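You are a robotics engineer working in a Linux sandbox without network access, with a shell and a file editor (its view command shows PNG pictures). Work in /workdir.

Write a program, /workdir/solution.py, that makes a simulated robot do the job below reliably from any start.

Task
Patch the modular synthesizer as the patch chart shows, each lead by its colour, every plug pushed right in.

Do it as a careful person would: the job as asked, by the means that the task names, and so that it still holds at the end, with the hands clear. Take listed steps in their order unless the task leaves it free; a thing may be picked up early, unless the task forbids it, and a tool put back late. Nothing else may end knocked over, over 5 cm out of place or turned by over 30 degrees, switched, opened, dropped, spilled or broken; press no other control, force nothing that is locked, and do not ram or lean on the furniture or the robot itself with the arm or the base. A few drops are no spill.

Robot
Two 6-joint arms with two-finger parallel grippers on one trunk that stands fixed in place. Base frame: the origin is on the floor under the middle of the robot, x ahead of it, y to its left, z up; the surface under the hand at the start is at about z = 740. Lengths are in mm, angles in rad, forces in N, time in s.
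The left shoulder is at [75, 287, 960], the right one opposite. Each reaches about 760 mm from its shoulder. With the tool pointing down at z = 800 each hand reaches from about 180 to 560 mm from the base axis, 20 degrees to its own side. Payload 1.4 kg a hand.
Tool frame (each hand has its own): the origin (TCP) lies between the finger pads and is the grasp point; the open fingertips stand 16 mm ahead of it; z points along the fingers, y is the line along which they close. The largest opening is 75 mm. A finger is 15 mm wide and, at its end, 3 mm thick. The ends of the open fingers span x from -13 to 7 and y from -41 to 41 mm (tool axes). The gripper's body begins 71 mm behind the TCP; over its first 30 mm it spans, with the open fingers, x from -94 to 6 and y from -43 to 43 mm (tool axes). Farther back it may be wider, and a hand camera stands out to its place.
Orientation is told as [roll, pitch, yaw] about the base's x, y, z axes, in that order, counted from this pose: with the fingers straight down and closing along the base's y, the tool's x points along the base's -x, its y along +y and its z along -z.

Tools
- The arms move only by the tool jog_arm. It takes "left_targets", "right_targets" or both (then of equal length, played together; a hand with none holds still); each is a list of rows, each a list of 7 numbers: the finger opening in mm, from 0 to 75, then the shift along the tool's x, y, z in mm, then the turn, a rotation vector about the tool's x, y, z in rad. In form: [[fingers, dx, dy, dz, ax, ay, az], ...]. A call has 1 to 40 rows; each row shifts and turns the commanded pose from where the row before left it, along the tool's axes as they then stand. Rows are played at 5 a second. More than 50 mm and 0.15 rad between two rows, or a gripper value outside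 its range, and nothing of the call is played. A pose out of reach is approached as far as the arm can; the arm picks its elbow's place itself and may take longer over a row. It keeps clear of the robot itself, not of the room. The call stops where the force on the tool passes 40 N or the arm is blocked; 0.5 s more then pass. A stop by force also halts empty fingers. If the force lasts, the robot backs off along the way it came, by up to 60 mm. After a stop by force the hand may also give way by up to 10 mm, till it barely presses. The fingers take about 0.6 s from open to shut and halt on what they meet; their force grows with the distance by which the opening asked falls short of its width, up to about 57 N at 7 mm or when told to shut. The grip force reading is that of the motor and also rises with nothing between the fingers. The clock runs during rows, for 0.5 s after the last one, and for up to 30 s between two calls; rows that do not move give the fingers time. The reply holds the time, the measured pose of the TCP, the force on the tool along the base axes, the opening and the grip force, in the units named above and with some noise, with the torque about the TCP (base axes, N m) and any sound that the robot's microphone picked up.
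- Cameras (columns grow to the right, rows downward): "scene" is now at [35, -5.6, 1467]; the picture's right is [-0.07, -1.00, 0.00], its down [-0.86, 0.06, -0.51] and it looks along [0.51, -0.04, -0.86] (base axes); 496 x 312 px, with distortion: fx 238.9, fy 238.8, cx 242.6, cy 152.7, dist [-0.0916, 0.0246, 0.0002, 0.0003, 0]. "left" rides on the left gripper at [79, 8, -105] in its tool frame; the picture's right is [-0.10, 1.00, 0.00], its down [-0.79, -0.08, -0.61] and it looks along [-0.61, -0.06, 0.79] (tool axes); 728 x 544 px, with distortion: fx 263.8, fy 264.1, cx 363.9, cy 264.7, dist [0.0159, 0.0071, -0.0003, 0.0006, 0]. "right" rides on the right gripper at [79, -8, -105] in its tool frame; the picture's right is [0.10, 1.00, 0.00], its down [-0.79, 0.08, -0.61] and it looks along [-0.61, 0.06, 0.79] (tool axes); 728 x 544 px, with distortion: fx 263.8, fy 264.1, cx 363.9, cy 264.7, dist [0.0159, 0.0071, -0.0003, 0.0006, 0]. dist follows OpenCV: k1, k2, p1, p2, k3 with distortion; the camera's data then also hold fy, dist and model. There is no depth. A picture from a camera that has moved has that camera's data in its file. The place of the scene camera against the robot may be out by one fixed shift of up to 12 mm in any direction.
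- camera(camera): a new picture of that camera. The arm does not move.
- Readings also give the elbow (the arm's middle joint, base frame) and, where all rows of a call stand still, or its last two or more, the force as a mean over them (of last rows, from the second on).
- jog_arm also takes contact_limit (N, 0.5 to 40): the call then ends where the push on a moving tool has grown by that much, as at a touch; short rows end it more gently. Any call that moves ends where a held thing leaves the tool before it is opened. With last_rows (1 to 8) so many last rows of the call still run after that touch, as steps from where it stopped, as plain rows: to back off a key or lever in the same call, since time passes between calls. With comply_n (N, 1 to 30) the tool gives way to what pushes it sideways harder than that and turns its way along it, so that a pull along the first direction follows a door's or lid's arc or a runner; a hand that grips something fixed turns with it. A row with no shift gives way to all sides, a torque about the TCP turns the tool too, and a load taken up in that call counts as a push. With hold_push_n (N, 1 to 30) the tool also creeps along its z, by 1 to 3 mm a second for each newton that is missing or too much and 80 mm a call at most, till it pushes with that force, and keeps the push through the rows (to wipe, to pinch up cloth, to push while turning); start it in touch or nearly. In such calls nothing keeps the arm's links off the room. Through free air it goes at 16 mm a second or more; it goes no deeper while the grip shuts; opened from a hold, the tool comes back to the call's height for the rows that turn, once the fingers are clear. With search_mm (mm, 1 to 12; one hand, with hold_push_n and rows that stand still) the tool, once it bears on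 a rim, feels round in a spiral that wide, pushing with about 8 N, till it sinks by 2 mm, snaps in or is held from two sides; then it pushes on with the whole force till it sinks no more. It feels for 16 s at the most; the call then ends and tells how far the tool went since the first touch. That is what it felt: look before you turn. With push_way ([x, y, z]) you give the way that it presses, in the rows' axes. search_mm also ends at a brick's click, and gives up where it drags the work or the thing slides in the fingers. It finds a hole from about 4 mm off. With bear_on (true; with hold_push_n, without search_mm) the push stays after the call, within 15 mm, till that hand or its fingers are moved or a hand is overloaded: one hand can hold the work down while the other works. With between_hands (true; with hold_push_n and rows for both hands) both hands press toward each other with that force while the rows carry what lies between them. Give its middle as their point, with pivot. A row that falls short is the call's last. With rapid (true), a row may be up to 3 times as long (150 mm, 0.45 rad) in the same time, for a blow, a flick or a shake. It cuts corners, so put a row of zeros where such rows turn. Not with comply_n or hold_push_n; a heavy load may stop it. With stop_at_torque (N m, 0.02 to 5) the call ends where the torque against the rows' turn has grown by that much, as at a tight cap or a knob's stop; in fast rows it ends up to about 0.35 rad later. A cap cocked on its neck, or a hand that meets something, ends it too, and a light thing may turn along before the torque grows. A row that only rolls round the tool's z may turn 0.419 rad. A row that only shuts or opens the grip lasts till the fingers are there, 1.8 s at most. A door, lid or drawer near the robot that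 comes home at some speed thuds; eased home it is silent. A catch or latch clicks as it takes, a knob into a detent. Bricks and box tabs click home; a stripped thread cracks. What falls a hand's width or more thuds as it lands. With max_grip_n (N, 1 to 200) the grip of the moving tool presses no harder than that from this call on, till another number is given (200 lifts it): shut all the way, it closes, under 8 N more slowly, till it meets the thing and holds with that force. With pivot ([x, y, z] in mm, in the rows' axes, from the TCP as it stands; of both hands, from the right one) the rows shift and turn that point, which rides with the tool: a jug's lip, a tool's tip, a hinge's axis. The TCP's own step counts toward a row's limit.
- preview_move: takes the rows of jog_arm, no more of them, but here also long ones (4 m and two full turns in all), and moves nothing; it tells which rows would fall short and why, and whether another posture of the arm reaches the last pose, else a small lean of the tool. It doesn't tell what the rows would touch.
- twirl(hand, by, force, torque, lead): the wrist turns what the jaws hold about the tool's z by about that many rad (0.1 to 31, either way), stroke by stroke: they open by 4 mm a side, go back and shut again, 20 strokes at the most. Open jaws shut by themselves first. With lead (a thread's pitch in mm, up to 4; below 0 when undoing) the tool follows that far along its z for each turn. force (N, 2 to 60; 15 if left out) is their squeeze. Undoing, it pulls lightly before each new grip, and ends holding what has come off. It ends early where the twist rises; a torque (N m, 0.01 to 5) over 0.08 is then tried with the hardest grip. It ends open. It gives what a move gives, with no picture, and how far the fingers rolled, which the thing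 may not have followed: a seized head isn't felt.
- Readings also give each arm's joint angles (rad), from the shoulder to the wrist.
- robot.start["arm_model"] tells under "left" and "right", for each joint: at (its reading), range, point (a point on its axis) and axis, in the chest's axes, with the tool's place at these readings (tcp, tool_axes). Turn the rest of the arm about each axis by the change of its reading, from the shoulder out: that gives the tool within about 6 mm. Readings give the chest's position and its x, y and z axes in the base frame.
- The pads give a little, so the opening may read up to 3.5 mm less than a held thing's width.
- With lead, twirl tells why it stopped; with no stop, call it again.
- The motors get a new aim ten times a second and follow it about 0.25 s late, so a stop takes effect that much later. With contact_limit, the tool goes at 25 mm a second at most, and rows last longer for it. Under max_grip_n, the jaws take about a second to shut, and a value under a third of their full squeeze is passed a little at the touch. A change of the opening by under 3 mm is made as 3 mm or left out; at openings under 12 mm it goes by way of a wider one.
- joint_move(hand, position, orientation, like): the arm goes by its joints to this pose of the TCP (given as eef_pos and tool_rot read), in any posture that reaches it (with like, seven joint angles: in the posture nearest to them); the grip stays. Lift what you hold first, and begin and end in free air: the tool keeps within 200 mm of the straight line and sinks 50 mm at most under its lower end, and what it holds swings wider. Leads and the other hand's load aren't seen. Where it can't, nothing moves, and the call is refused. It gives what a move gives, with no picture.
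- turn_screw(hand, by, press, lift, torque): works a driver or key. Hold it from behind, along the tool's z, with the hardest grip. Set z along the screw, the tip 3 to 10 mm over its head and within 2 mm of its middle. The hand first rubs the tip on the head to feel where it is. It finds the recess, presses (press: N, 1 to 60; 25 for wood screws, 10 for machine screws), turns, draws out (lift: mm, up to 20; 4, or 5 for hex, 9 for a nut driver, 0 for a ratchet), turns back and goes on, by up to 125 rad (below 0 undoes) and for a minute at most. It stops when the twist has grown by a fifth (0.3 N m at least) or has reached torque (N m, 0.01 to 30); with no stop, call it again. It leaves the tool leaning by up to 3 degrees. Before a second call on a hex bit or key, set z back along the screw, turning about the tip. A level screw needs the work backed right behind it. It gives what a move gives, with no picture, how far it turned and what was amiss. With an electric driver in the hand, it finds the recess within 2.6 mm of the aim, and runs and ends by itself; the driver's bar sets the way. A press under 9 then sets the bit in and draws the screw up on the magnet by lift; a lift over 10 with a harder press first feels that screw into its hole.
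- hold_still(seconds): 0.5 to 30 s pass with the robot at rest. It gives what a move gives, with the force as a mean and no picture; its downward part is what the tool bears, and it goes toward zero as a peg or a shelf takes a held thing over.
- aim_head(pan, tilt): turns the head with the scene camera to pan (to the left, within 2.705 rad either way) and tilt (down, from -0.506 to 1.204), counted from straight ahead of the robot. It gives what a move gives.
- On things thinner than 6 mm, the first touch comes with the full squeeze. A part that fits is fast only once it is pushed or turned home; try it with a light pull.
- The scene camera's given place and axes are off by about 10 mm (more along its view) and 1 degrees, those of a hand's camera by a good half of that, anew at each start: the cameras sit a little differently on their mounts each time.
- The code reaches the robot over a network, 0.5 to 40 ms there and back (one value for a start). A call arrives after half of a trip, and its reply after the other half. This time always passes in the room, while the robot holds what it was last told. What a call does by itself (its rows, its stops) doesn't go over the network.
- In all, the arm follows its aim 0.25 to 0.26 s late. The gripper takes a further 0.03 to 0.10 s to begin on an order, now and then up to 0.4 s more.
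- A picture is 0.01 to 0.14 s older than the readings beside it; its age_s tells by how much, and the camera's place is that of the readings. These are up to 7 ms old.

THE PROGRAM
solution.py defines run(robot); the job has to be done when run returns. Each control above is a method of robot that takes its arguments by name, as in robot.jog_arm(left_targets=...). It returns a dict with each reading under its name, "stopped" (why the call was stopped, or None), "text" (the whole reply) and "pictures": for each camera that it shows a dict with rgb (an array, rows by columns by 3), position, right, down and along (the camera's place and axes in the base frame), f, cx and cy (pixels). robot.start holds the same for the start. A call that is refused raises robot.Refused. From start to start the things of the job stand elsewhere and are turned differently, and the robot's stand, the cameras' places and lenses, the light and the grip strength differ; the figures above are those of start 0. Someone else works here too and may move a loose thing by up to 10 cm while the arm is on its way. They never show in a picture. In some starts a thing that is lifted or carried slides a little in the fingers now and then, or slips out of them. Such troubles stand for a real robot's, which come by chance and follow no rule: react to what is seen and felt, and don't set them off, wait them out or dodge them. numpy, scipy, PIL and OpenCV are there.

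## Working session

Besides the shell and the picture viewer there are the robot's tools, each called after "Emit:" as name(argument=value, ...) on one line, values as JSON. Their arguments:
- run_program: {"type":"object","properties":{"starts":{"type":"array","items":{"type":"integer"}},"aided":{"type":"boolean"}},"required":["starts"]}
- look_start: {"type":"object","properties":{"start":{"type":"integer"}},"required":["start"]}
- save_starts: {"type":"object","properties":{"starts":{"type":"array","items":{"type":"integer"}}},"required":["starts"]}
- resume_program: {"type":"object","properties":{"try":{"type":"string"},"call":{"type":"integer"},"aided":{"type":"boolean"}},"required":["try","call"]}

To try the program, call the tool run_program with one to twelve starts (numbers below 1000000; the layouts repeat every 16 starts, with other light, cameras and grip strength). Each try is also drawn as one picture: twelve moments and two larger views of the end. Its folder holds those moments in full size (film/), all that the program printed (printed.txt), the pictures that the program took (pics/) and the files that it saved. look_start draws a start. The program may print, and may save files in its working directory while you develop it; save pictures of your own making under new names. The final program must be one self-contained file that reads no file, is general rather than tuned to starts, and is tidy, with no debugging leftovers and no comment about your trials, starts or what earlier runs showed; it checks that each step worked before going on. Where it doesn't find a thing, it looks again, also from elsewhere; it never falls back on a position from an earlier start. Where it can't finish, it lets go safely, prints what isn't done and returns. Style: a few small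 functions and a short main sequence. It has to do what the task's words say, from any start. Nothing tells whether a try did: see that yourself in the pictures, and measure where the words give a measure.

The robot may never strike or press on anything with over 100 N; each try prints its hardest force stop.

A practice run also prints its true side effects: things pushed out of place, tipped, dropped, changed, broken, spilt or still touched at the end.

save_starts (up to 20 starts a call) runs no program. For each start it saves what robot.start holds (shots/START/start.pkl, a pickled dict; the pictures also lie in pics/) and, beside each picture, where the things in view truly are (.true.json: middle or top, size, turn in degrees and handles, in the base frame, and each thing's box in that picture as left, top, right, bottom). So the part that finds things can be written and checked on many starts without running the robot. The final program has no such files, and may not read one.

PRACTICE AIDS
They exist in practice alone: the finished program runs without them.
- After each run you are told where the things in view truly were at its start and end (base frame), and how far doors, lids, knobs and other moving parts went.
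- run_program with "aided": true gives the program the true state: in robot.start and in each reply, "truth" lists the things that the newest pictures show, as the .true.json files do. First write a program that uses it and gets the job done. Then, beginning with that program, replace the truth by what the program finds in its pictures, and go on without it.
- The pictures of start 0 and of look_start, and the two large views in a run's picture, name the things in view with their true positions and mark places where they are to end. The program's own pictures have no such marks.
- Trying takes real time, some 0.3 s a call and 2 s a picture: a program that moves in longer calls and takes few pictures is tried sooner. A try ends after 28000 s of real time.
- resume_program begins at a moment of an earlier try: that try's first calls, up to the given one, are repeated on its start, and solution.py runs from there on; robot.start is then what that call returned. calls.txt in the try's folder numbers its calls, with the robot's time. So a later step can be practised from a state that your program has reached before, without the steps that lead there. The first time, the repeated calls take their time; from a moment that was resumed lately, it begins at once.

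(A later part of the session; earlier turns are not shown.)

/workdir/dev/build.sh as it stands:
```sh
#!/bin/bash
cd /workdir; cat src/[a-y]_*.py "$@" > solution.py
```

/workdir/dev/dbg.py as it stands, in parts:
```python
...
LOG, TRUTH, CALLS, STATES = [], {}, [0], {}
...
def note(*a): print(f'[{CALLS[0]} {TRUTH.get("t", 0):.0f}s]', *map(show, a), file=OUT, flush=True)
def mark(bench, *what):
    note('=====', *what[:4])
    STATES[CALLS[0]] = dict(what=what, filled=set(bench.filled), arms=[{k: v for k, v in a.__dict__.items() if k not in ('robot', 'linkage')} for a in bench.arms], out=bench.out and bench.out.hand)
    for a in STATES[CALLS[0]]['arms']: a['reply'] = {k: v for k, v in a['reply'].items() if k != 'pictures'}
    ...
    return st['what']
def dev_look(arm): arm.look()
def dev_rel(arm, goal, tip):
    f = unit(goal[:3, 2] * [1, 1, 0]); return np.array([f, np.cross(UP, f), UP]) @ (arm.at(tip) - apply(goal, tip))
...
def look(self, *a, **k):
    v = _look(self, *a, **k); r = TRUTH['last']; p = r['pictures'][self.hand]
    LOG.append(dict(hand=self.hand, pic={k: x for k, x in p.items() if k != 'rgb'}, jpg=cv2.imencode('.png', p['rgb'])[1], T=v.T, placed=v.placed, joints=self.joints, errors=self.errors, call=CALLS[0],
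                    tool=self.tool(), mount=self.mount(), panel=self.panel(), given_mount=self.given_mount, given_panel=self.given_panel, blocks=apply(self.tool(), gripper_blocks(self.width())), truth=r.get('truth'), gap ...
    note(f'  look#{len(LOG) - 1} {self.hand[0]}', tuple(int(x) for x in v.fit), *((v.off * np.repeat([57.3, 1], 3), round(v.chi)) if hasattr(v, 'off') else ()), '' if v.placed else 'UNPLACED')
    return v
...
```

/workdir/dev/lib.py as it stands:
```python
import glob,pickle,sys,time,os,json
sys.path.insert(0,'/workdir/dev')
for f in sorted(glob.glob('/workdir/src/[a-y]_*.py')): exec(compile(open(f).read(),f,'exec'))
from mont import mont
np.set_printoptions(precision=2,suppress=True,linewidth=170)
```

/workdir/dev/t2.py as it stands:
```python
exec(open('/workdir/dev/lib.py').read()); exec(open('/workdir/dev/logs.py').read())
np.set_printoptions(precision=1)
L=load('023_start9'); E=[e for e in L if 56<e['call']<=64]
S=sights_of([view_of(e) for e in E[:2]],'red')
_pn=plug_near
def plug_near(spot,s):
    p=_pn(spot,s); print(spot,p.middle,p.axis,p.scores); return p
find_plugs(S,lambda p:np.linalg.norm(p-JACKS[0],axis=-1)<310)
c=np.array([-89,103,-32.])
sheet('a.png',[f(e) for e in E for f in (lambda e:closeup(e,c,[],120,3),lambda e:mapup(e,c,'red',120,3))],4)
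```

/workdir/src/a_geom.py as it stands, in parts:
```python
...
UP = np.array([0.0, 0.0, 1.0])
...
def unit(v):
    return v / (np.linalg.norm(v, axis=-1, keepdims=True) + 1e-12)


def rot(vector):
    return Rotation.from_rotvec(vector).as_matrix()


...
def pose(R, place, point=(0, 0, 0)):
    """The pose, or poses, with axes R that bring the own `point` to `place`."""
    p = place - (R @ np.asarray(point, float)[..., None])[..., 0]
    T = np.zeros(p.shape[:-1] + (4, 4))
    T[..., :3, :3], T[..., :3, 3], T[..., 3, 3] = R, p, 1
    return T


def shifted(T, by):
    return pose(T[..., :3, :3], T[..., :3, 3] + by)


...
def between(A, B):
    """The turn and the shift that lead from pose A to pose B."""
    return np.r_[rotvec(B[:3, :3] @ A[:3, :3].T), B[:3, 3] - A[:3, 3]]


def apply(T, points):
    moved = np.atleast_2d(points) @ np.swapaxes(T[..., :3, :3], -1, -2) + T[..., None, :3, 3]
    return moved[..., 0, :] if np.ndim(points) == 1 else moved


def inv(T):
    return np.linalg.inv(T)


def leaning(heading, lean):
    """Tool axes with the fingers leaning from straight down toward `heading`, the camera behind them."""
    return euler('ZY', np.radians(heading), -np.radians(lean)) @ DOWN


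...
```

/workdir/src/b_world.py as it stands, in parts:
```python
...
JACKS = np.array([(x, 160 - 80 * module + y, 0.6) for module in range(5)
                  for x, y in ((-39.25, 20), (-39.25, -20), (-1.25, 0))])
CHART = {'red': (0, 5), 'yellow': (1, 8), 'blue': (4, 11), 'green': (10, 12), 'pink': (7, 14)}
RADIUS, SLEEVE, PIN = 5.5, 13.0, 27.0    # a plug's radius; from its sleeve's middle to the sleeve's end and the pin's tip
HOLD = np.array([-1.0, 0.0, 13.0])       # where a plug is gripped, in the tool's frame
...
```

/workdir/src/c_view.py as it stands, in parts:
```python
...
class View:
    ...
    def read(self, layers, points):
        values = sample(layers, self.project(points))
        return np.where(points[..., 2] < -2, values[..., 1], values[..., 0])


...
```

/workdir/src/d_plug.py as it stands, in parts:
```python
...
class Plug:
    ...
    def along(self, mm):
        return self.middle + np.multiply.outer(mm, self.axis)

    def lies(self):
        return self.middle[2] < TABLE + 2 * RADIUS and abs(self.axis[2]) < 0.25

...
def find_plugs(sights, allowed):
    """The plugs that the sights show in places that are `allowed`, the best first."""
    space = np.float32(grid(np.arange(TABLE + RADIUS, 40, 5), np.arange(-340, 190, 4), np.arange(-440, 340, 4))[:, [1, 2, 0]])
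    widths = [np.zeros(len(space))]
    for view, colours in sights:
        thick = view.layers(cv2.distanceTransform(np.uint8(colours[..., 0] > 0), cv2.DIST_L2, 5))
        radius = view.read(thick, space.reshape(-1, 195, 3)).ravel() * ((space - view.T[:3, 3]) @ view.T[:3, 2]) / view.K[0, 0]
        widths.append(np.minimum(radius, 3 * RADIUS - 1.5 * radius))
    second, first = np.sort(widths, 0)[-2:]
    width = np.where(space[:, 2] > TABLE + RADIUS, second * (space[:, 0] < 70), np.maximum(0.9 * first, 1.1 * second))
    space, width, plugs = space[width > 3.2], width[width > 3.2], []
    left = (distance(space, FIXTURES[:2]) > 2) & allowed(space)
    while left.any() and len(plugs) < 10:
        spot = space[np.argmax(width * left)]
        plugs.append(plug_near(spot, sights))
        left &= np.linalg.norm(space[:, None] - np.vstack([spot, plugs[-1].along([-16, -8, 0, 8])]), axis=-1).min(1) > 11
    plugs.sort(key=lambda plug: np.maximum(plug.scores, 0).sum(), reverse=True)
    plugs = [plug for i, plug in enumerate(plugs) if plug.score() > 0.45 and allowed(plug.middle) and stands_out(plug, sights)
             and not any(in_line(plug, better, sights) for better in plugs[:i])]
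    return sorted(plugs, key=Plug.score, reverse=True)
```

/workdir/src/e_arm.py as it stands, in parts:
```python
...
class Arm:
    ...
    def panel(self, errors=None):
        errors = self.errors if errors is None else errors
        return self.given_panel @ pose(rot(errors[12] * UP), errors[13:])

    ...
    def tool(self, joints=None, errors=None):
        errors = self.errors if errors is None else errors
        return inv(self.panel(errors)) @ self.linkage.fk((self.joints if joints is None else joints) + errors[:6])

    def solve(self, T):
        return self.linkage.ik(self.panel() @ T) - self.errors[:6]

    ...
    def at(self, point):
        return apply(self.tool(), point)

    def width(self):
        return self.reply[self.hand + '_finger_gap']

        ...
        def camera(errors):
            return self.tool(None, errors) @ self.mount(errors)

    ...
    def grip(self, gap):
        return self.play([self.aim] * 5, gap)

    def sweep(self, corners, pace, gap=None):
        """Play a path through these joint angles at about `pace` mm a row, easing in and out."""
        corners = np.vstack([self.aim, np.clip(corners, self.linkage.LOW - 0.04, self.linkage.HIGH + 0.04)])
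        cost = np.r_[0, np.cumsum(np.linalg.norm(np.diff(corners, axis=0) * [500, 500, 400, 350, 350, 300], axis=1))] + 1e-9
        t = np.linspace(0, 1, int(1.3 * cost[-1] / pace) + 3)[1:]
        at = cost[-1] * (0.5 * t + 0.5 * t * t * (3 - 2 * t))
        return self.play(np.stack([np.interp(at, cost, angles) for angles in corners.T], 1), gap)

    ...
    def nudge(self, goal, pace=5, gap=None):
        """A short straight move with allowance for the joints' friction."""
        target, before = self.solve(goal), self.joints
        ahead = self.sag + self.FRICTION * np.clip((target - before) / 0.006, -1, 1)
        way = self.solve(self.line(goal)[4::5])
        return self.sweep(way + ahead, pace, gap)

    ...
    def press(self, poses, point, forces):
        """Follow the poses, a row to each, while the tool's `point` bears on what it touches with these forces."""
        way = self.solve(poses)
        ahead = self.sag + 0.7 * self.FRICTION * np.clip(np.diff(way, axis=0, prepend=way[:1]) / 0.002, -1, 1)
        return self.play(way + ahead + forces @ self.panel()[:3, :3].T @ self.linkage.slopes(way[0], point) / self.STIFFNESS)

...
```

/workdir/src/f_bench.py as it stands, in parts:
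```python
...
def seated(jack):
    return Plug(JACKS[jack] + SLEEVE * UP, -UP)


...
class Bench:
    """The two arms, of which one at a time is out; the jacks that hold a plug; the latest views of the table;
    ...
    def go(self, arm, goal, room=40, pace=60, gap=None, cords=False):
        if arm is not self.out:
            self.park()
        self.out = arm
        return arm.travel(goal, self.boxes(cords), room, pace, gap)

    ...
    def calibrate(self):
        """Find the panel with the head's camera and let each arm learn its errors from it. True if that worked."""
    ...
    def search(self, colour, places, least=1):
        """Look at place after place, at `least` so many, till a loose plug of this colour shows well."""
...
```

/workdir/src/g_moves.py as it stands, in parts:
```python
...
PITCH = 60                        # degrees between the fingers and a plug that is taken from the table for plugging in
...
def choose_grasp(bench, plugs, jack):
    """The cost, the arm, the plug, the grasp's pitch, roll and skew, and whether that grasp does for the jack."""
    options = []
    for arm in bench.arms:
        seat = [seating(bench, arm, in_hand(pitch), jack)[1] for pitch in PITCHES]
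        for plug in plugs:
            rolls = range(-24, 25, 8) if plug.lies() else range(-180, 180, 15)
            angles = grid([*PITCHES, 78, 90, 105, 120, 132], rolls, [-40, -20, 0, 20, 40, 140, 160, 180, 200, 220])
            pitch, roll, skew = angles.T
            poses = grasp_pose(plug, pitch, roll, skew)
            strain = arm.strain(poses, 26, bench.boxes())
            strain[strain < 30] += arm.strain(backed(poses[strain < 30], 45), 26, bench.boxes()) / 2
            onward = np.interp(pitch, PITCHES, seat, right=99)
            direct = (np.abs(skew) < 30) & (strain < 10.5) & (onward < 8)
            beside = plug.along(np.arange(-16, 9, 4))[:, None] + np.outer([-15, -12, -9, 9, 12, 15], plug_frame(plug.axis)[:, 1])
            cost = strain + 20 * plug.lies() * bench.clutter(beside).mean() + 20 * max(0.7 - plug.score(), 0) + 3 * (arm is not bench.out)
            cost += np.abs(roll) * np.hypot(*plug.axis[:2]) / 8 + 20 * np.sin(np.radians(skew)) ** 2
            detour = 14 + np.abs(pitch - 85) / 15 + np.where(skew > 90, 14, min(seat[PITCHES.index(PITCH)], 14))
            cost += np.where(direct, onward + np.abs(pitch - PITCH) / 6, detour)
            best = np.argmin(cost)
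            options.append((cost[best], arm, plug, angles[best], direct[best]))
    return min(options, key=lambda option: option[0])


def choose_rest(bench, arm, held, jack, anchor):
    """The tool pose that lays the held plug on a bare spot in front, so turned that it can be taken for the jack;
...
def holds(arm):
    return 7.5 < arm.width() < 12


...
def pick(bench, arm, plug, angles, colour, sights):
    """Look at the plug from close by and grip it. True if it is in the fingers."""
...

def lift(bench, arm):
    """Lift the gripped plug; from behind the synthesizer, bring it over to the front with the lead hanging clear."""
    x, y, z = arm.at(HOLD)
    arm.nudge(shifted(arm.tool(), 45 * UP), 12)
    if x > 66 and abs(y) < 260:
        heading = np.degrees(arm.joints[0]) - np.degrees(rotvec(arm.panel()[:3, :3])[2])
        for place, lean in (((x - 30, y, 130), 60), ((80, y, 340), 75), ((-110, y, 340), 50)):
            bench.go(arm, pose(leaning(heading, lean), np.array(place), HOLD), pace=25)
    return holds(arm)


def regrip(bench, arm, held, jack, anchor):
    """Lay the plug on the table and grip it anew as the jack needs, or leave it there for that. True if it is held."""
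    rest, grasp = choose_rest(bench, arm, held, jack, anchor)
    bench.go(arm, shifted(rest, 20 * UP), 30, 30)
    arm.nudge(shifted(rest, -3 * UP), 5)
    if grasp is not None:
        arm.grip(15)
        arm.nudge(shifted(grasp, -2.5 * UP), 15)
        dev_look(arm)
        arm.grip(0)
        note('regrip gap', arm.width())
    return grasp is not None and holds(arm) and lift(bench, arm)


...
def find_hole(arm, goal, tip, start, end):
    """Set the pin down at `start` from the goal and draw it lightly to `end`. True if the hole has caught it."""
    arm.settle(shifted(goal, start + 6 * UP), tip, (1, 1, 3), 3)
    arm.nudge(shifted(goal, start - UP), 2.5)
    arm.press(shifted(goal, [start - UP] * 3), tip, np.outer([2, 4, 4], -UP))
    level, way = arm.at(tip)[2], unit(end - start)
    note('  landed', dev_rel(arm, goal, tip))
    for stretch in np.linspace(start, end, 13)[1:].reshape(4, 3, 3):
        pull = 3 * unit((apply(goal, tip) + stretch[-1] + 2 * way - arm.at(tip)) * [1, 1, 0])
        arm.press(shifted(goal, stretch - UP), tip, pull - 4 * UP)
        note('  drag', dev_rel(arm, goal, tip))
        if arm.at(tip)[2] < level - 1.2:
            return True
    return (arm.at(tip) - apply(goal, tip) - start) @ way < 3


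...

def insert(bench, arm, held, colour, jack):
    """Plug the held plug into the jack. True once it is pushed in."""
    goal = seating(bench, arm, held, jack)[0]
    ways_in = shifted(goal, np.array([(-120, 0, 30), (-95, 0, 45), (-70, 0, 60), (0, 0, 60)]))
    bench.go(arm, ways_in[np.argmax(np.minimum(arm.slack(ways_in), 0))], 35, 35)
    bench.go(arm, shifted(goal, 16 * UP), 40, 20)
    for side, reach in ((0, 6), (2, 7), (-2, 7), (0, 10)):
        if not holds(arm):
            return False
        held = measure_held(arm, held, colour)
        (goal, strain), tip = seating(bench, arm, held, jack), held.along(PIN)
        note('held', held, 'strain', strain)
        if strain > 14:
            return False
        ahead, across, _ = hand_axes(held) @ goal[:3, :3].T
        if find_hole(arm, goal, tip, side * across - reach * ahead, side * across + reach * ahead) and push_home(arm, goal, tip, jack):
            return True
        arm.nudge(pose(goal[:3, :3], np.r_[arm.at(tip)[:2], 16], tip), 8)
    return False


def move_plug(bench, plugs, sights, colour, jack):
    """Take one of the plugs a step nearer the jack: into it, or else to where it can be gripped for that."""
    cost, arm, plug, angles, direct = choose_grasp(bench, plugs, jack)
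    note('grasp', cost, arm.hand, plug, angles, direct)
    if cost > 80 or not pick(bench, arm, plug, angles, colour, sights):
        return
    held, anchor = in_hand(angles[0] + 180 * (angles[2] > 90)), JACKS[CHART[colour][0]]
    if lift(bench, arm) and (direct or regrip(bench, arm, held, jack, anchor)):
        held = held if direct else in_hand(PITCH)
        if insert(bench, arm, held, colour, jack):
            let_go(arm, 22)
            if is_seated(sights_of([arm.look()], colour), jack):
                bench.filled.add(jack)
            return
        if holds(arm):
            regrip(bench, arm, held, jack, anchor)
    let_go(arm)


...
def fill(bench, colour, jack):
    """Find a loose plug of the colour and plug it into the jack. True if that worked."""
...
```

View /workdir/v/a.png

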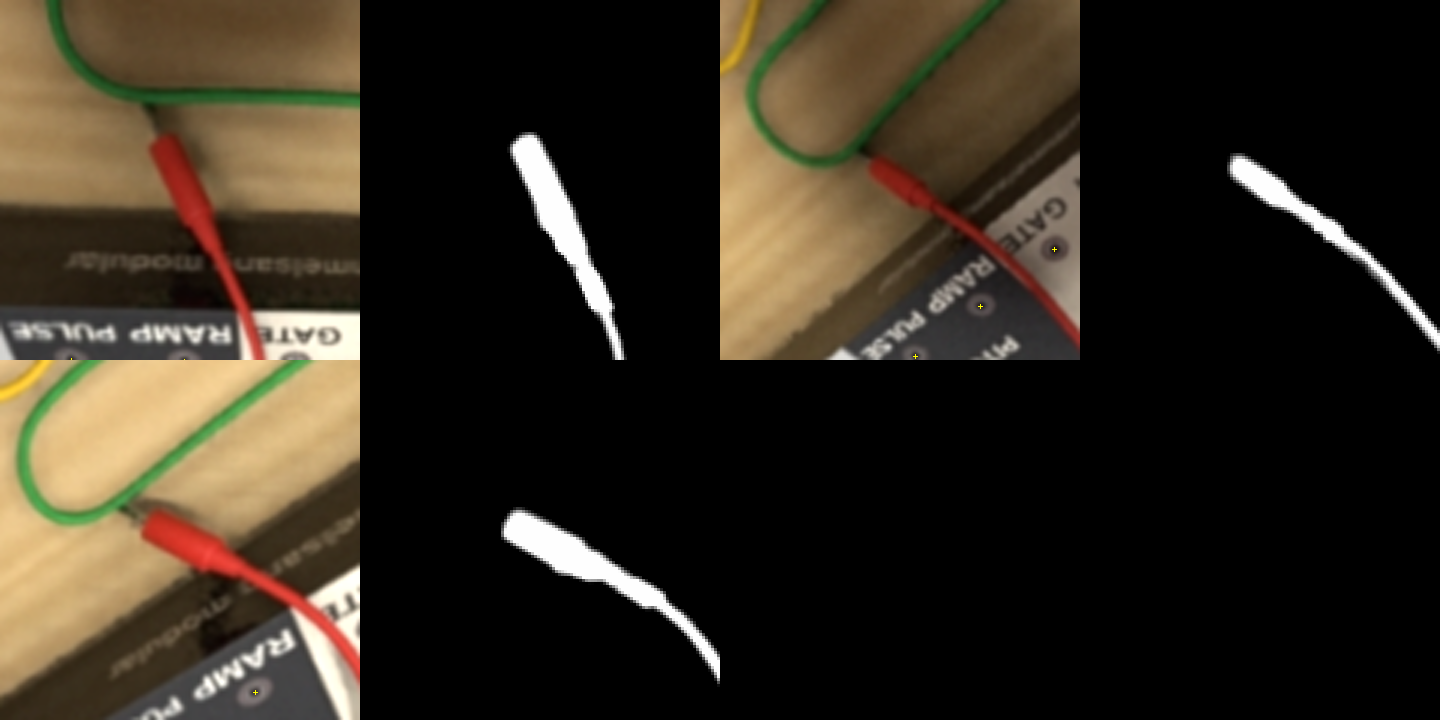

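```bash
cd /workdir && python3 - <<'EOF'
s=open('/workdir/src/d_plug.py').read()
s=s.replace('''    space, width, plugs = space[width > 3.2], width[width > 3.2], []
''','''    crowding = cv2.blur(np.float32(width > 3.2).reshape(17, -1, 195)[0], (23, 23)).ravel()
    space, rank, plugs = space[width > 3.2], (width * (1 - np.tile(crowding, 17)) ** 2)[width > 3.2], []
''').replace("np.argmax(width * left)","np.argmax(rank * left)")
open('/workdir/src/d_plug.py','w').write(s)
s=open('/workdir/src/g_moves.py').read()
old=s[s.index("    level, way = arm.at(tip)[2]"):s.index("def insert(")]
new='''    trail, way = [arm.at(tip)], unit(end - start)
    note('  landed', dev_rel(arm, goal, tip))
    for stretch in np.linspace(start, end, 13)[1:].reshape(4, 3, 3):
        pull = 3 * unit((apply(goal, tip) + stretch[-1] + 8 * way - trail[-1]) * [1, 1, 0])
        arm.press(shifted(goal, stretch - UP), tip, pull - 4 * UP)
        note('  drag', dev_rel(arm, goal, tip))
        trail.append(arm.at(tip))
        sunk = max(point[2] for point in trail) - trail[-1][2]
        if sunk > 1.5 or sunk > 0.7 and len(trail) > 2 and (trail[-1] - trail[-2]) @ way < 1:
            return True
    return (trail[-1] - trail[-3]) @ way < 2


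def push_home(arm, goal, tip, jack):
    """Push the plug down, rocking it a little so that it doesn't jam, till it snaps in. True if it has."""
    ahead, across = unit(goal[:3, 2] * [1, 1, 0]), goal[:3, 1]
    newtons = np.r_[7, 10, np.linspace(12, 23, 16), 19, 15, 11, 7, 3, 1]
    rows = np.arange(len(newtons))
    rocking = np.outer(0.06 * np.sin(rows * np.pi / 3), across) + np.outer(0.035 * np.sin(rows * np.pi / 4.5), ahead)
    turns = rot(rocking * (rows <= 18)[:, None]) @ goal[:3, :3]
    for attempt in range(3):
        place = arm.at(tip)
        depths = np.linspace(0, place[2] - seated(jack).along(PIN)[2], 9)[np.minimum(rows, 8)]
        mark_push(arm, goal, tip, jack)
        arm.press(pose(turns, place - np.outer(depths, UP), tip), tip, np.outer(newtons, -UP))
        depth = JACKS[jack][2] - arm.at(tip)[2]
        note('push', attempt, dev_rel(arm, goal, tip), 57.3 * between(goal, arm.tool())[:3] @ np.array([ahead, across, UP]).T)
        if 'snap' in arm.reply['text']:
            return True
        if depth < 4:
            break
        dev_look(arm)
        if attempt:
            arm.grip(15)
            arm.grip(0)
    return depth > 7


'''
s=s.replace(old,new)
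s=s.replace("onward + np.abs(pitch - PITCH) / 6","onward + np.abs(pitch - PITCH) / 6 + 5 * (pitch > PITCH)")
old=s[s.index("def lift(bench, arm):"):s.index("def regrip(")]
new='''def lift(arm):
    arm.nudge(shifted(arm.tool(), 45 * UP), 12)
    return holds(arm)


def hoist(bench, arm, y):
    """Raise the gripped plug till its lead hangs clear of the others, and bring it to the front, at this y."""
    foot = apply(inv(arm.panel()), arm.linkage.foot)
    x0, y0, _ = arm.at(HOLD)
    for place, pace in (((x0, y0, 230), 25), ((-170, y, 230), 35)):
        way = np.subtract(place, foot) * [1, 1, 0]
        reach = np.clip(np.linalg.norm(way), 330, 600)
        goal = pose(leaning(np.degrees(np.arctan2(way[1], way[0])), 70), foot * [1, 1, 0] + unit(way) * reach + place[2] * UP, HOLD)
        if not (bench.go(arm, goal, 30, pace) and holds(arm)):
            return False
        dev_scene(bench, arm)
    return True


'''
s=s.replace(old,new)
s=s.replace("and holds(arm) and lift(bench, arm)","and holds(arm) and lift(arm)")
s=s.replace("    if lift(bench, arm) and (direct or","    loose = not bench.filled & set(CHART[colour])\n    if lift(arm) and (not loose or hoist(bench, arm, JACKS[jack][1])) and (direct or")
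s=s.replace('''    rest, grasp = choose_rest(bench, arm, held, jack, anchor)
    bench.go(arm, shifted(rest, 20 * UP), 30, 30)
''','''    rest, grasp = choose_rest(bench, arm, held, jack, anchor)
    if not bench.go(arm, shifted(rest, 20 * UP), 30, 30):
        return False
''')
open('/workdir/src/g_moves.py','w').write(s)
s=open('/workdir/dev/dbg.py').read()
s=s.replace("def dev_look(arm): arm.look()","""def dev_truth(arm, colour=''):
    out = []
    for t in TRUTH.get('now', []):
        c = apply(inv(arm.panel()), np.array(t['centre'])).round().astype(int).tolist()
        if t['name'].startswith(colour) and t['name'].endswith(' plug') and (colour or c[2] > -42): out.append(f"{t['name'][0]}{c}y{t['yaw'] + 90:.0f}t{t['tilt']}")
        if t['name'].startswith('modular'): out.append(f"S{c}y{t['yaw'] + 90:.0f}t{t['tilt']}")
    return ' '.join(out).replace(', ', ' ')
def dev_look(arm): arm.look(); note('   truth', dev_truth(arm))
def dev_scene(bench, arm, colour=''):
    bench.robot.camera(camera='scene'); note('   scene', arm.at(HOLD), np.array(arm.reply[arm.hand + '_wrist_force']), dev_truth(arm, colour))
BENCH = []
def mark_push(arm, goal, tip, jack): mark(BENCH[0], 'push', arm.hand, jack, '', goal, tip)
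_binit = Bench.__init__
def binit(self, robot): _binit(self, robot); BENCH[:] = [self]
Bench.__init__ = binit""")
open('/workdir/dev/dbg.py','w').write(s)
EOF
cat > dev/x2.py <<'EOF'

def pull_test(bench, colour, variant):
    plugs, sights = bench.search(colour, [(-90, -220, 0, 25, 280), (-60, -260, -30, 20, 280)], 2)
    plugs = sorted([p for p in plugs if p.lies()][:2], key=lambda p: p.middle[0])
    plug = plugs[-(variant % 2)]
    cost, arm, plug, angles, direct = choose_grasp(bench, [plug], 0)
    note('variant', variant, cost, plug, angles)
    if not pick(bench, arm, plug, angles, colour, sights): return
    mark(bench, 'gripped')
    start = arm.tool(); way = unit((plug.middle - [-50, -185, 0]) * [1, 1, 0])
    if variant % 2 == 0: way = unit(way + [-1, 0, 0])
    for k in range(1, 11):
        ok = arm.sweep([arm.solve(shifted(start, 25 * k * way + (20 + 4 * k) * UP))], 12)
        dev_scene(bench, arm, colour)
        if not holds(arm): break


def run(robot):
    bench = Bench(robot)
    bench.calibrate()
    mark(bench, 'calibrated')
    x, y = bench.arms[1].panel()[:2, 3]
    variant = int(robot.start['pictures']['scene']['f'] * 100) % 2
    for (sx, sy), colour in {(494, -38): 'red', (539, 2): 'pink', (525, -19): 'red', (525, 36): 'blue', (541, 29): 'red'}.items():
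        if np.hypot(x - sx, y - sy) < 9:
            return pull_test(bench, colour, variant)
    for colour in ('red', 'yellow'):
        for jack in CHART[colour]:
            if not fill(bench, colour, jack) or TRUTH['t'] > 400: return
    mark(bench, 'end')
EOF
python3 dev/t2.py | head -4; dev/build.sh dev/x2.py dev/dbg.py
```

```text
[ -8.  336.  -44.5] [-13.7 328.6 -44.5] [ 0.7  0.7 -0. ] [0.3 0.4]
[-88.  312.  -44.5] [-64.8 305.8 -43.9] [-1.  0.  0.] [0.2 0.4]
[-88.  100.  -39.5] [-88.3 101.8 -33.7] [-1.  -0.2 -0. ] [0.6 0.8]
[-104.   300.    15.5] [-107.6  293.5   28. ] [ 0.2  0.3 -0.9] [0.2 0.3]
```

Emit:
run_program(starts=[2,4,5,20,0,8,11], aided=true)

```text
start 2: the program ran to its end; ended at 147 s after 58 calls; force stops 0; side effects: sy red lead b does not stay where it was left; picture: runs/024_start2/film.png
truly, at the start (base frame, mm): red patch lead middle [440.0, -222.0, 742.0]; red plug middle [503.0, -296.0, 745.0], turned -152.0 degrees; red plug middle [465.0, -315.0, 745.0], turned -152.0 degrees; yellow patch lead middle [321.0, 42.0, 743.0]; yellow plug middle [289.0, 134.0, 745.0], turned 7.0 degrees; yellow plug middle [330.0, 139.0, 745.0], turned 7.0 degrees; blue patch lead middle [694.0, -53.0, 743.0]; blue plug middle [679.0, -151.0, 745.0], turned 152.0 degrees; blue plug middle [642.0, -132.0, 745.0], turned 152.0 degrees; green patch lead middle [384.0, 87.0, 743.0]; green plug middle [362.0, 183.0, 745.0], turned 0.0 degrees; green plug middle [404.0, 183.0, 745.0], turned 0.0 degrees; pink patch lead middle [303.0, -111.0, 743.0]; pink plug middle [345.0, -199.0, 745.0], turned -167.0 degrees; pink plug middle [304.0, -209.0, 745.0], turned -167.0 degrees; speed knob middle [308.0, 465.0, 748.0], turned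 -40.0 degrees
truly, at the end (base frame, mm): red patch lead middle [335.0, -42.0, 747.0]; red plug middle [378.0, 80.0, 753.0], turned 104.0 degrees; yellow patch lead middle [321.0, 42.0, 743.0]; yellow plug middle [289.0, 134.0, 746.0], turned 7.0 degrees; yellow plug middle [330.0, 139.0, 746.0], turned 7.0 degrees; blue patch lead middle [694.0, -53.0, 743.0]; blue plug middle [679.0, -151.0, 745.0], turned 152.0 degrees; blue plug middle [642.0, -132.0, 745.0], turned 152.0 degrees; green patch lead middle [384.0, 88.0, 743.0]; green plug middle [362.0, 183.0, 746.0], turned 0.0 degrees; green plug middle [404.0, 184.0, 746.0], turned 0.0 degrees; pink patch lead middle [289.0, -105.0, 742.0]; pink plug middle [294.0, -203.0, 745.0], turned -169.0 degrees; modular synthesizer middle [446.0, 11.0, 770.0], turned -115.0 degrees; speed knob middle [308.0, 465.0, 748.0], turned -40.0 degrees; roller cap middle [310.0, 400.0, 746.0], turned -90.0 degrees
real s 121 cpu 19

start 4: the program ran to its end; ended at 118 s after 60 calls; force stops 0; side effects: sy pink lead b is still touched; sy pink lead b does not stay where it was left; picture: runs/024_start4/film.png
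truly, at the start (base frame, mm): red patch lead middle [412.0, 19.0, 743.0]; red plug middle [405.0, -77.0, 745.0], turned 163.0 degrees; red plug middle [365.0, -65.0, 745.0], turned 164.0 degrees; yellow patch lead middle [339.0, 203.0, 743.0]; yellow plug middle [352.0, 299.0, 745.0], turned -20.0 degrees; yellow plug middle [391.0, 284.0, 745.0], turned -20.0 degrees; blue patch lead middle [698.0, -86.0, 743.0]; blue plug middle [683.0, -184.0, 745.0], turned 155.0 degrees; green patch lead middle [376.0, 103.0, 743.0]; green plug middle [381.0, 200.0, 745.0], turned -15.0 degrees; green plug middle [421.0, 189.0, 745.0], turned -15.0 degrees; pink patch lead middle [505.0, -181.0, 743.0]; pink plug middle [469.0, -271.0, 745.0], turned 146.0 degrees; pink plug middle [434.0, -248.0, 745.0], turned 146.0 degrees; roller cap middle [310.0, 346.0, 746.0], turned -90.0 degrees; modular synthesizer middle [539.0, 2.0, 770.0], turned -90.0 degrees
truly, at the end (base frame, mm): red patch lead middle [412.0, 19.0, 743.0]; red plug middle [405.0, -77.0, 745.0], turned 163.0 degrees; red plug middle [365.0, -65.0, 745.0], turned 164.0 degrees; yellow patch lead middle [339.0, 203.0, 743.0]; yellow plug middle [352.0, 299.0, 745.0], turned -20.0 degrees; yellow plug middle [391.0, 284.0, 745.0], turned -20.0 degrees; blue patch lead middle [698.0, -86.0, 743.0]; blue plug middle [683.0, -184.0, 745.0], turned 155.0 degrees; blue plug middle [645.0, -166.0, 745.0], turned 155.0 degrees; green patch lead middle [376.0, 103.0, 743.0]; green plug middle [381.0, 200.0, 745.0], turned -15.0 degrees; green plug middle [421.0, 189.0, 745.0], turned -15.0 degrees; pink patch lead middle [403.0, -236.0, 775.0]; pink plug middle [513.0, -237.0, 746.0], turned -172.0 degrees;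 pink plug middle [273.0, -335.0, 820.0], turned 151.0 degrees; speed knob middle [308.0, 515.0, 748.0], turned -40.0 degrees
real s 93 cpu 12

start 5: the program ran to its end; ended at 117 s after 61 calls; force stops 0; side effects: sy red lead b is still touched; picture: runs/024_start5/film.png
truly, at the start (base frame, mm): red patch lead middle [466.0, -186.0, 742.0]; red plug middle [481.0, -282.0, 745.0], turned 176.0 degrees; red plug middle [439.0, -279.0, 745.0], turned 176.0 degrees; yellow patch lead middle [387.0, 193.0, 743.0]; yellow plug middle [361.0, 286.0, 745.0], turned 3.0 degrees; yellow plug middle [403.0, 289.0, 745.0], turned 3.0 degrees; blue patch lead middle [662.0, -101.0, 743.0]; blue plug middle [681.0, -197.0, 745.0], turned 179.0 degrees; blue plug middle [639.0, -196.0, 745.0], turned 179.0 degrees; green patch lead middle [383.0, -4.0, 744.0]; green plug middle [387.0, 94.0, 745.0], turned -15.0 degrees; green plug middle [428.0, 82.0, 745.0], turned -15.0 degrees; pink patch lead middle [350.0, -50.0, 743.0]; pink plug middle [321.0, -142.0, 745.0], turned 152.0 degrees; pink plug middle [285.0, -122.0, 745.0], turned 151.0 degrees; modular synthesizer middle [525.0, -19.0, 770.0], turned -90.0 degrees
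truly, at the end (base frame, mm): red patch lead middle [418.0, -263.0, 782.0]; red plug middle [527.0, -256.0, 746.0], turned -146.0 degrees; red plug middle [339.0, -378.0, 849.0], turned -162.0 degrees; yellow patch lead middle [387.0, 193.0, 743.0]; yellow plug middle [361.0, 286.0, 745.0], turned 3.0 degrees; yellow plug middle [403.0, 289.0, 745.0], turned 3.0 degrees; blue patch lead middle [662.0, -101.0, 743.0]; blue plug middle [681.0, -197.0, 745.0], turned 179.0 degrees; blue plug middle [639.0, -196.0, 745.0], turned 179.0 degrees; green patch lead middle [383.0, -4.0, 744.0]; green plug middle [387.0, 94.0, 745.0], turned -15.0 degrees; green plug middle [428.0, 82.0, 745.0], turned -15.0 degrees; pink patch lead middle [350.0, -50.0, 743.0]; pink plug middle [321.0, -142.0, 745.0], turned 152.0 degrees; pink plug middle [285.0, -122.0, 745.0], turned 151.0 degrees; speed knob middle [308.0, 515.0, 748.0], turned -40.0 degrees
real s 95 cpu 12

start 20: the program ran to its end; ended at 112 s after 59 calls; force stops 0; side effects: sy pink lead b is still touched; picture: runs/024_start20/film.png
truly, at the start (base frame, mm): red patch lead middle [412.0, 19.0, 743.0]; red plug middle [405.0, -77.0, 745.0], turned 163.0 degrees; red plug middle [365.0, -65.0, 745.0], turned 164.0 degrees; yellow patch lead middle [339.0, 203.0, 743.0]; yellow plug middle [352.0, 299.0, 745.0], turned -20.0 degrees; yellow plug middle [391.0, 284.0, 745.0], turned -20.0 degrees; blue patch lead middle [698.0, -86.0, 743.0]; blue plug middle [683.0, -184.0, 745.0], turned 155.0 degrees; green patch lead middle [376.0, 103.0, 743.0]; green plug middle [381.0, 200.0, 745.0], turned -15.0 degrees; green plug middle [421.0, 189.0, 745.0], turned -15.0 degrees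; pink patch lead middle [505.0, -181.0, 743.0]; pink plug middle [469.0, -271.0, 745.0], turned 146.0 degrees; pink plug middle [434.0, -248.0, 745.0], turned 146.0 degrees; roller cap middle [310.0, 346.0, 746.0], turned -90.0 degrees; modular synthesizer middle [539.0, 2.0, 770.0], turned -90.0 degrees
truly, at the end (base frame, mm): red patch lead middle [412.0, 19.0, 743.0]; red plug middle [405.0, -77.0, 745.0], turned 163.0 degrees; red plug middle [365.0, -65.0, 745.0], turned 164.0 degrees; yellow patch lead middle [339.0, 203.0, 743.0]; yellow plug middle [352.0, 299.0, 745.0], turned -20.0 degrees; yellow plug middle [391.0, 284.0, 745.0], turned -20.0 degrees; blue patch lead middle [698.0, -86.0, 743.0]; blue plug middle [683.0, -184.0, 745.0], turned 155.0 degrees; blue plug middle [645.0, -166.0, 745.0], turned 155.0 degrees; green patch lead middle [376.0, 103.0, 743.0]; green plug middle [381.0, 200.0, 745.0], turned -15.0 degrees; green plug middle [421.0, 189.0, 745.0], turned -15.0 degrees; pink patch lead middle [396.0, -241.0, 774.0]; pink plug middle [511.0, -241.0, 748.0], turned 12.0 degrees; pink plug middle [264.0, -339.0, 818.0], turned 147.0 degrees; speed knob middle [308.0, 515.0, 748.0], turned -40.0 degrees
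real s 91 cpu 13

start 0: the program ran to its end; ended at 498 s after 184 calls; force stops 0; side effects: sy case was pushed out of place; sy yellow lead a is still touched; picture: runs/024_start0/film.png
truly, at the start (base frame, mm): red patch lead middle [386.0, -170.0, 743.0]; red plug middle [430.0, -256.0, 745.0], turned -166.0 degrees; red plug middle [389.0, -267.0, 745.0], turned -166.0 degrees; yellow patch lead middle [354.0, 64.0, 745.0]; yellow plug middle [288.0, 134.0, 746.0], turned 31.0 degrees; yellow plug middle [325.0, 157.0, 745.0], turned 30.0 degrees; blue patch lead middle [688.0, 13.0, 743.0]; blue plug middle [700.0, -84.0, 745.0], turned 175.0 degrees; blue plug middle [658.0, -80.0, 745.0], turned 175.0 degrees; green patch lead middle [353.0, 40.0, 744.0]; green plug middle [379.0, 137.0, 746.0], turned -26.0 degrees; green plug middle [409.0, 115.0, 746.0], turned -23.0 degrees; pink patch lead middle [312.0, 35.0, 745.0]; pink plug middle [326.0, -61.0, 746.0], turned 179.0 degrees; pink plug middle [293.0, -59.0, 745.0], turned -178.0 degrees; modular synthesizer middle [536.0, -40.0, 770.0], turned -91.0 degrees
truly, at the end (base frame, mm): red patch lead middle [244.0, -177.0, 871.0]; red plug middle [192.0, -193.0, 795.0], turned -159.0 degrees; yellow patch lead middle [220.0, -334.0, 909.0]; yellow plug middle [233.0, -431.0, 986.0], turned 126.0 degrees; yellow plug middle [228.0, -213.0, 799.0], turned 119.0 degrees; blue patch lead middle [688.0, 13.0, 743.0]; blue plug middle [700.0, -84.0, 745.0], turned 175.0 degrees; blue plug middle [658.0, -80.0, 745.0], turned 175.0 degrees; patch chart middle [826.0, 28.0, 873.0], turned -89.0 degrees; full reel middle [490.0, 369.0, 746.0], turned -90.0 degrees;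 reel nut middle [375.0, 360.0, 748.0], turned -90.0 degrees; modular synthesizer middle [372.0, -234.0, 768.0], turned -25.0 degrees; roller cap middle [310.0, 346.0, 746.0], turned -90.0 degrees
real s 477 cpu 60

start 8: the program ran to its end; ended at 567 s after 209 calls; force stops 0; side effects: none; picture: runs/024_start8/film.png
truly, at the start (base frame, mm): red patch lead middle [402.0, -123.0, 743.0]; red plug middle [424.0, -218.0, 745.0], turned -179.0 degrees; red plug middle [382.0, -218.0, 745.0], turned -179.0 degrees; yellow patch lead middle [276.0, 141.0, 743.0]; yellow plug middle [274.0, 238.0, 745.0], turned -11.0 degrees; yellow plug middle [315.0, 230.0, 745.0], turned -11.0 degrees; blue patch lead middle [665.0, 36.0, 743.0]; blue plug middle [686.0, -59.0, 745.0], turned -180.0 degrees; blue plug middle [644.0, -59.0, 745.0], turned -180.0 degrees; green patch lead middle [294.0, 52.0, 744.0]; green plug middle [270.0, 145.0, 746.0], turned 1.0 degrees; green plug middle [313.0, 149.0, 745.0], turned 1.0 degrees; pink patch lead middle [349.0, -47.0, 743.0]; pink plug middle [351.0, -144.0, 745.0], turned 169.0 degrees; pink plug middle [310.0, -136.0, 745.0], turned 169.0 degrees; roller cap middle [310.0, 346.0, 746.0], turned -90.0 degrees
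truly, at the end (base frame, mm): red patch lead middle [504.0, 114.0, 823.0]; yellow patch lead middle [456.0, 96.0, 789.0]; yellow plug middle [364.0, 174.0, 748.0], turned 126.0 degrees; yellow plug middle [496.0, 111.0, 801.0], turned 133.0 degrees; blue patch lead middle [665.0, 36.0, 743.0]; blue plug middle [686.0, -59.0, 745.0], turned -180.0 degrees; blue plug middle [644.0, -59.0, 745.0], turned -180.0 degrees; green patch lead middle [304.0, 91.0, 743.0]; green plug middle [289.0, 193.0, 746.0], turned -7.0 degrees; green plug middle [380.0, 165.0, 745.0], turned -33.0 degrees; pink patch lead middle [349.0, -47.0, 743.0]; pink plug middle [351.0, -144.0, 746.0], turned 169.0 degrees; pink plug middle [310.0, -136.0, 745.0], turned 169.0 degrees; roller cap middle [310.0, 398.0, 746.0], turned -90.0 degrees; modular synthesizer middle [531.0, -30.0, 770.0], turned -92.0 degrees; full reel middle [490.0, 369.0, 746.0], turned -90.0 degrees
real s 572 cpu 35

start 11: the program ran to its end; ended at 386 s after 135 calls; force stops 2, the hardest at 42 N; side effects: none; picture: runs/024_start11/film.png
truly, at the start (base frame, mm): red patch lead middle [376.0, -249.0, 744.0]; red plug middle [454.0, -313.0, 745.0], turned -138.0 degrees; red plug middle [418.0, -331.0, 745.0], turned -140.0 degrees; yellow patch lead middle [312.0, 139.0, 743.0]; yellow plug middle [325.0, 235.0, 745.0], turned -20.0 degrees; yellow plug middle [364.0, 221.0, 745.0], turned -20.0 degrees; blue patch lead middle [636.0, -151.0, 743.0]; blue plug middle [676.0, -240.0, 745.0], turned -168.0 degrees; blue plug middle [635.0, -249.0, 745.0], turned -168.0 degrees; green patch lead middle [412.0, -14.0, 743.0]; green plug middle [364.0, 70.0, 745.0], turned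 17.0 degrees; green plug middle [404.0, 83.0, 745.0], turned 17.0 degrees; pink patch lead middle [343.0, -195.0, 744.0]; pink plug middle [321.0, -289.0, 745.0], turned 158.0 degrees; pink plug middle [290.0, -275.0, 745.0], turned 159.0 degrees; roller cap middle [310.0, 296.0, 746.0], turned -90.0 degrees
truly, at the end (base frame, mm): red patch lead middle [509.0, 198.0, 801.0]; red plug middle [442.0, 162.0, 748.0], turned 123.0 degrees; red plug middle [493.0, 139.0, 801.0], turned 146.0 degrees; yellow patch lead middle [311.0, 137.0, 744.0]; yellow plug middle [323.0, 230.0, 746.0], turned -21.0 degrees; yellow plug middle [364.0, 220.0, 746.0], turned -20.0 degrees; blue patch lead middle [636.0, -151.0, 743.0]; blue plug middle [676.0, -240.0, 745.0], turned -168.0 degrees; blue plug middle [635.0, -249.0, 745.0], turned -168.0 degrees; green patch lead middle [412.0, -14.0, 743.0]; green plug middle [364.0, 70.0, 745.0], turned 17.0 degrees; green plug middle [404.0, 83.0, 745.0], turned 17.0 degrees; pink patch lead middle [414.0, -271.0, 743.0]; pink plug middle [321.0, -256.0, 745.0], turned 72.0 degrees; pink plug middle [325.0, -243.0, 745.0], turned 85.0 degrees; reel nut middle [375.0, 310.0, 748.0], turned -90.0 degrees
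real s 271 cpu 31
```

```bash
cd /workdir && ls && wc -l src/*.py dev/*.py
```

```text
dev
pics
runs
shots
solution.py
src
start0
v
   116 src/a_geom.py
    50 src/b_world.py
   150 src/c_view.py
   137 src/d_plug.py
   168 src/e_arm.py
   100 src/f_bench.py
   275 src/g_moves.py
    88 dev/arm.py
    13 dev/base.py
    71 dev/dbg.py
    47 dev/kin.py
    13 dev/layouts.py
     5 dev/lib.py
    26 dev/logs.py
    46 dev/m1.py
     9 dev/m10.py
    11 dev/m11.py
    11 dev/m12.py
    31 dev/m13.py
    21 dev/m14.py
     5 dev/m15.py
    13 dev/m16.py
    12 dev/m17.py
    28 dev/m18.py
    24 dev/m19.py
    16 dev/m2.py
    13 dev/m20.py
    14 dev/m21.py
    14 dev/m22.py
    23 dev/m23.py
    11 dev/m24.py
    28 dev/m3.py
    15 dev/m4.py
     9 dev/m5.py
    25 dev/m6.py
    10 dev/m7.py
    16 dev/m8.py
    11 dev/m9.py
    17 dev/mont.py
   121 dev/panel.py
    13 dev/plot.py
    42 dev/plug.py
    19 dev/t1.py
    10 dev/t2.py
    11 dev/t_head.py
     7 dev/v.py
    18 dev/x1.py
    30 dev/x2.py
    32 dev/x3.py
  1995 total
```

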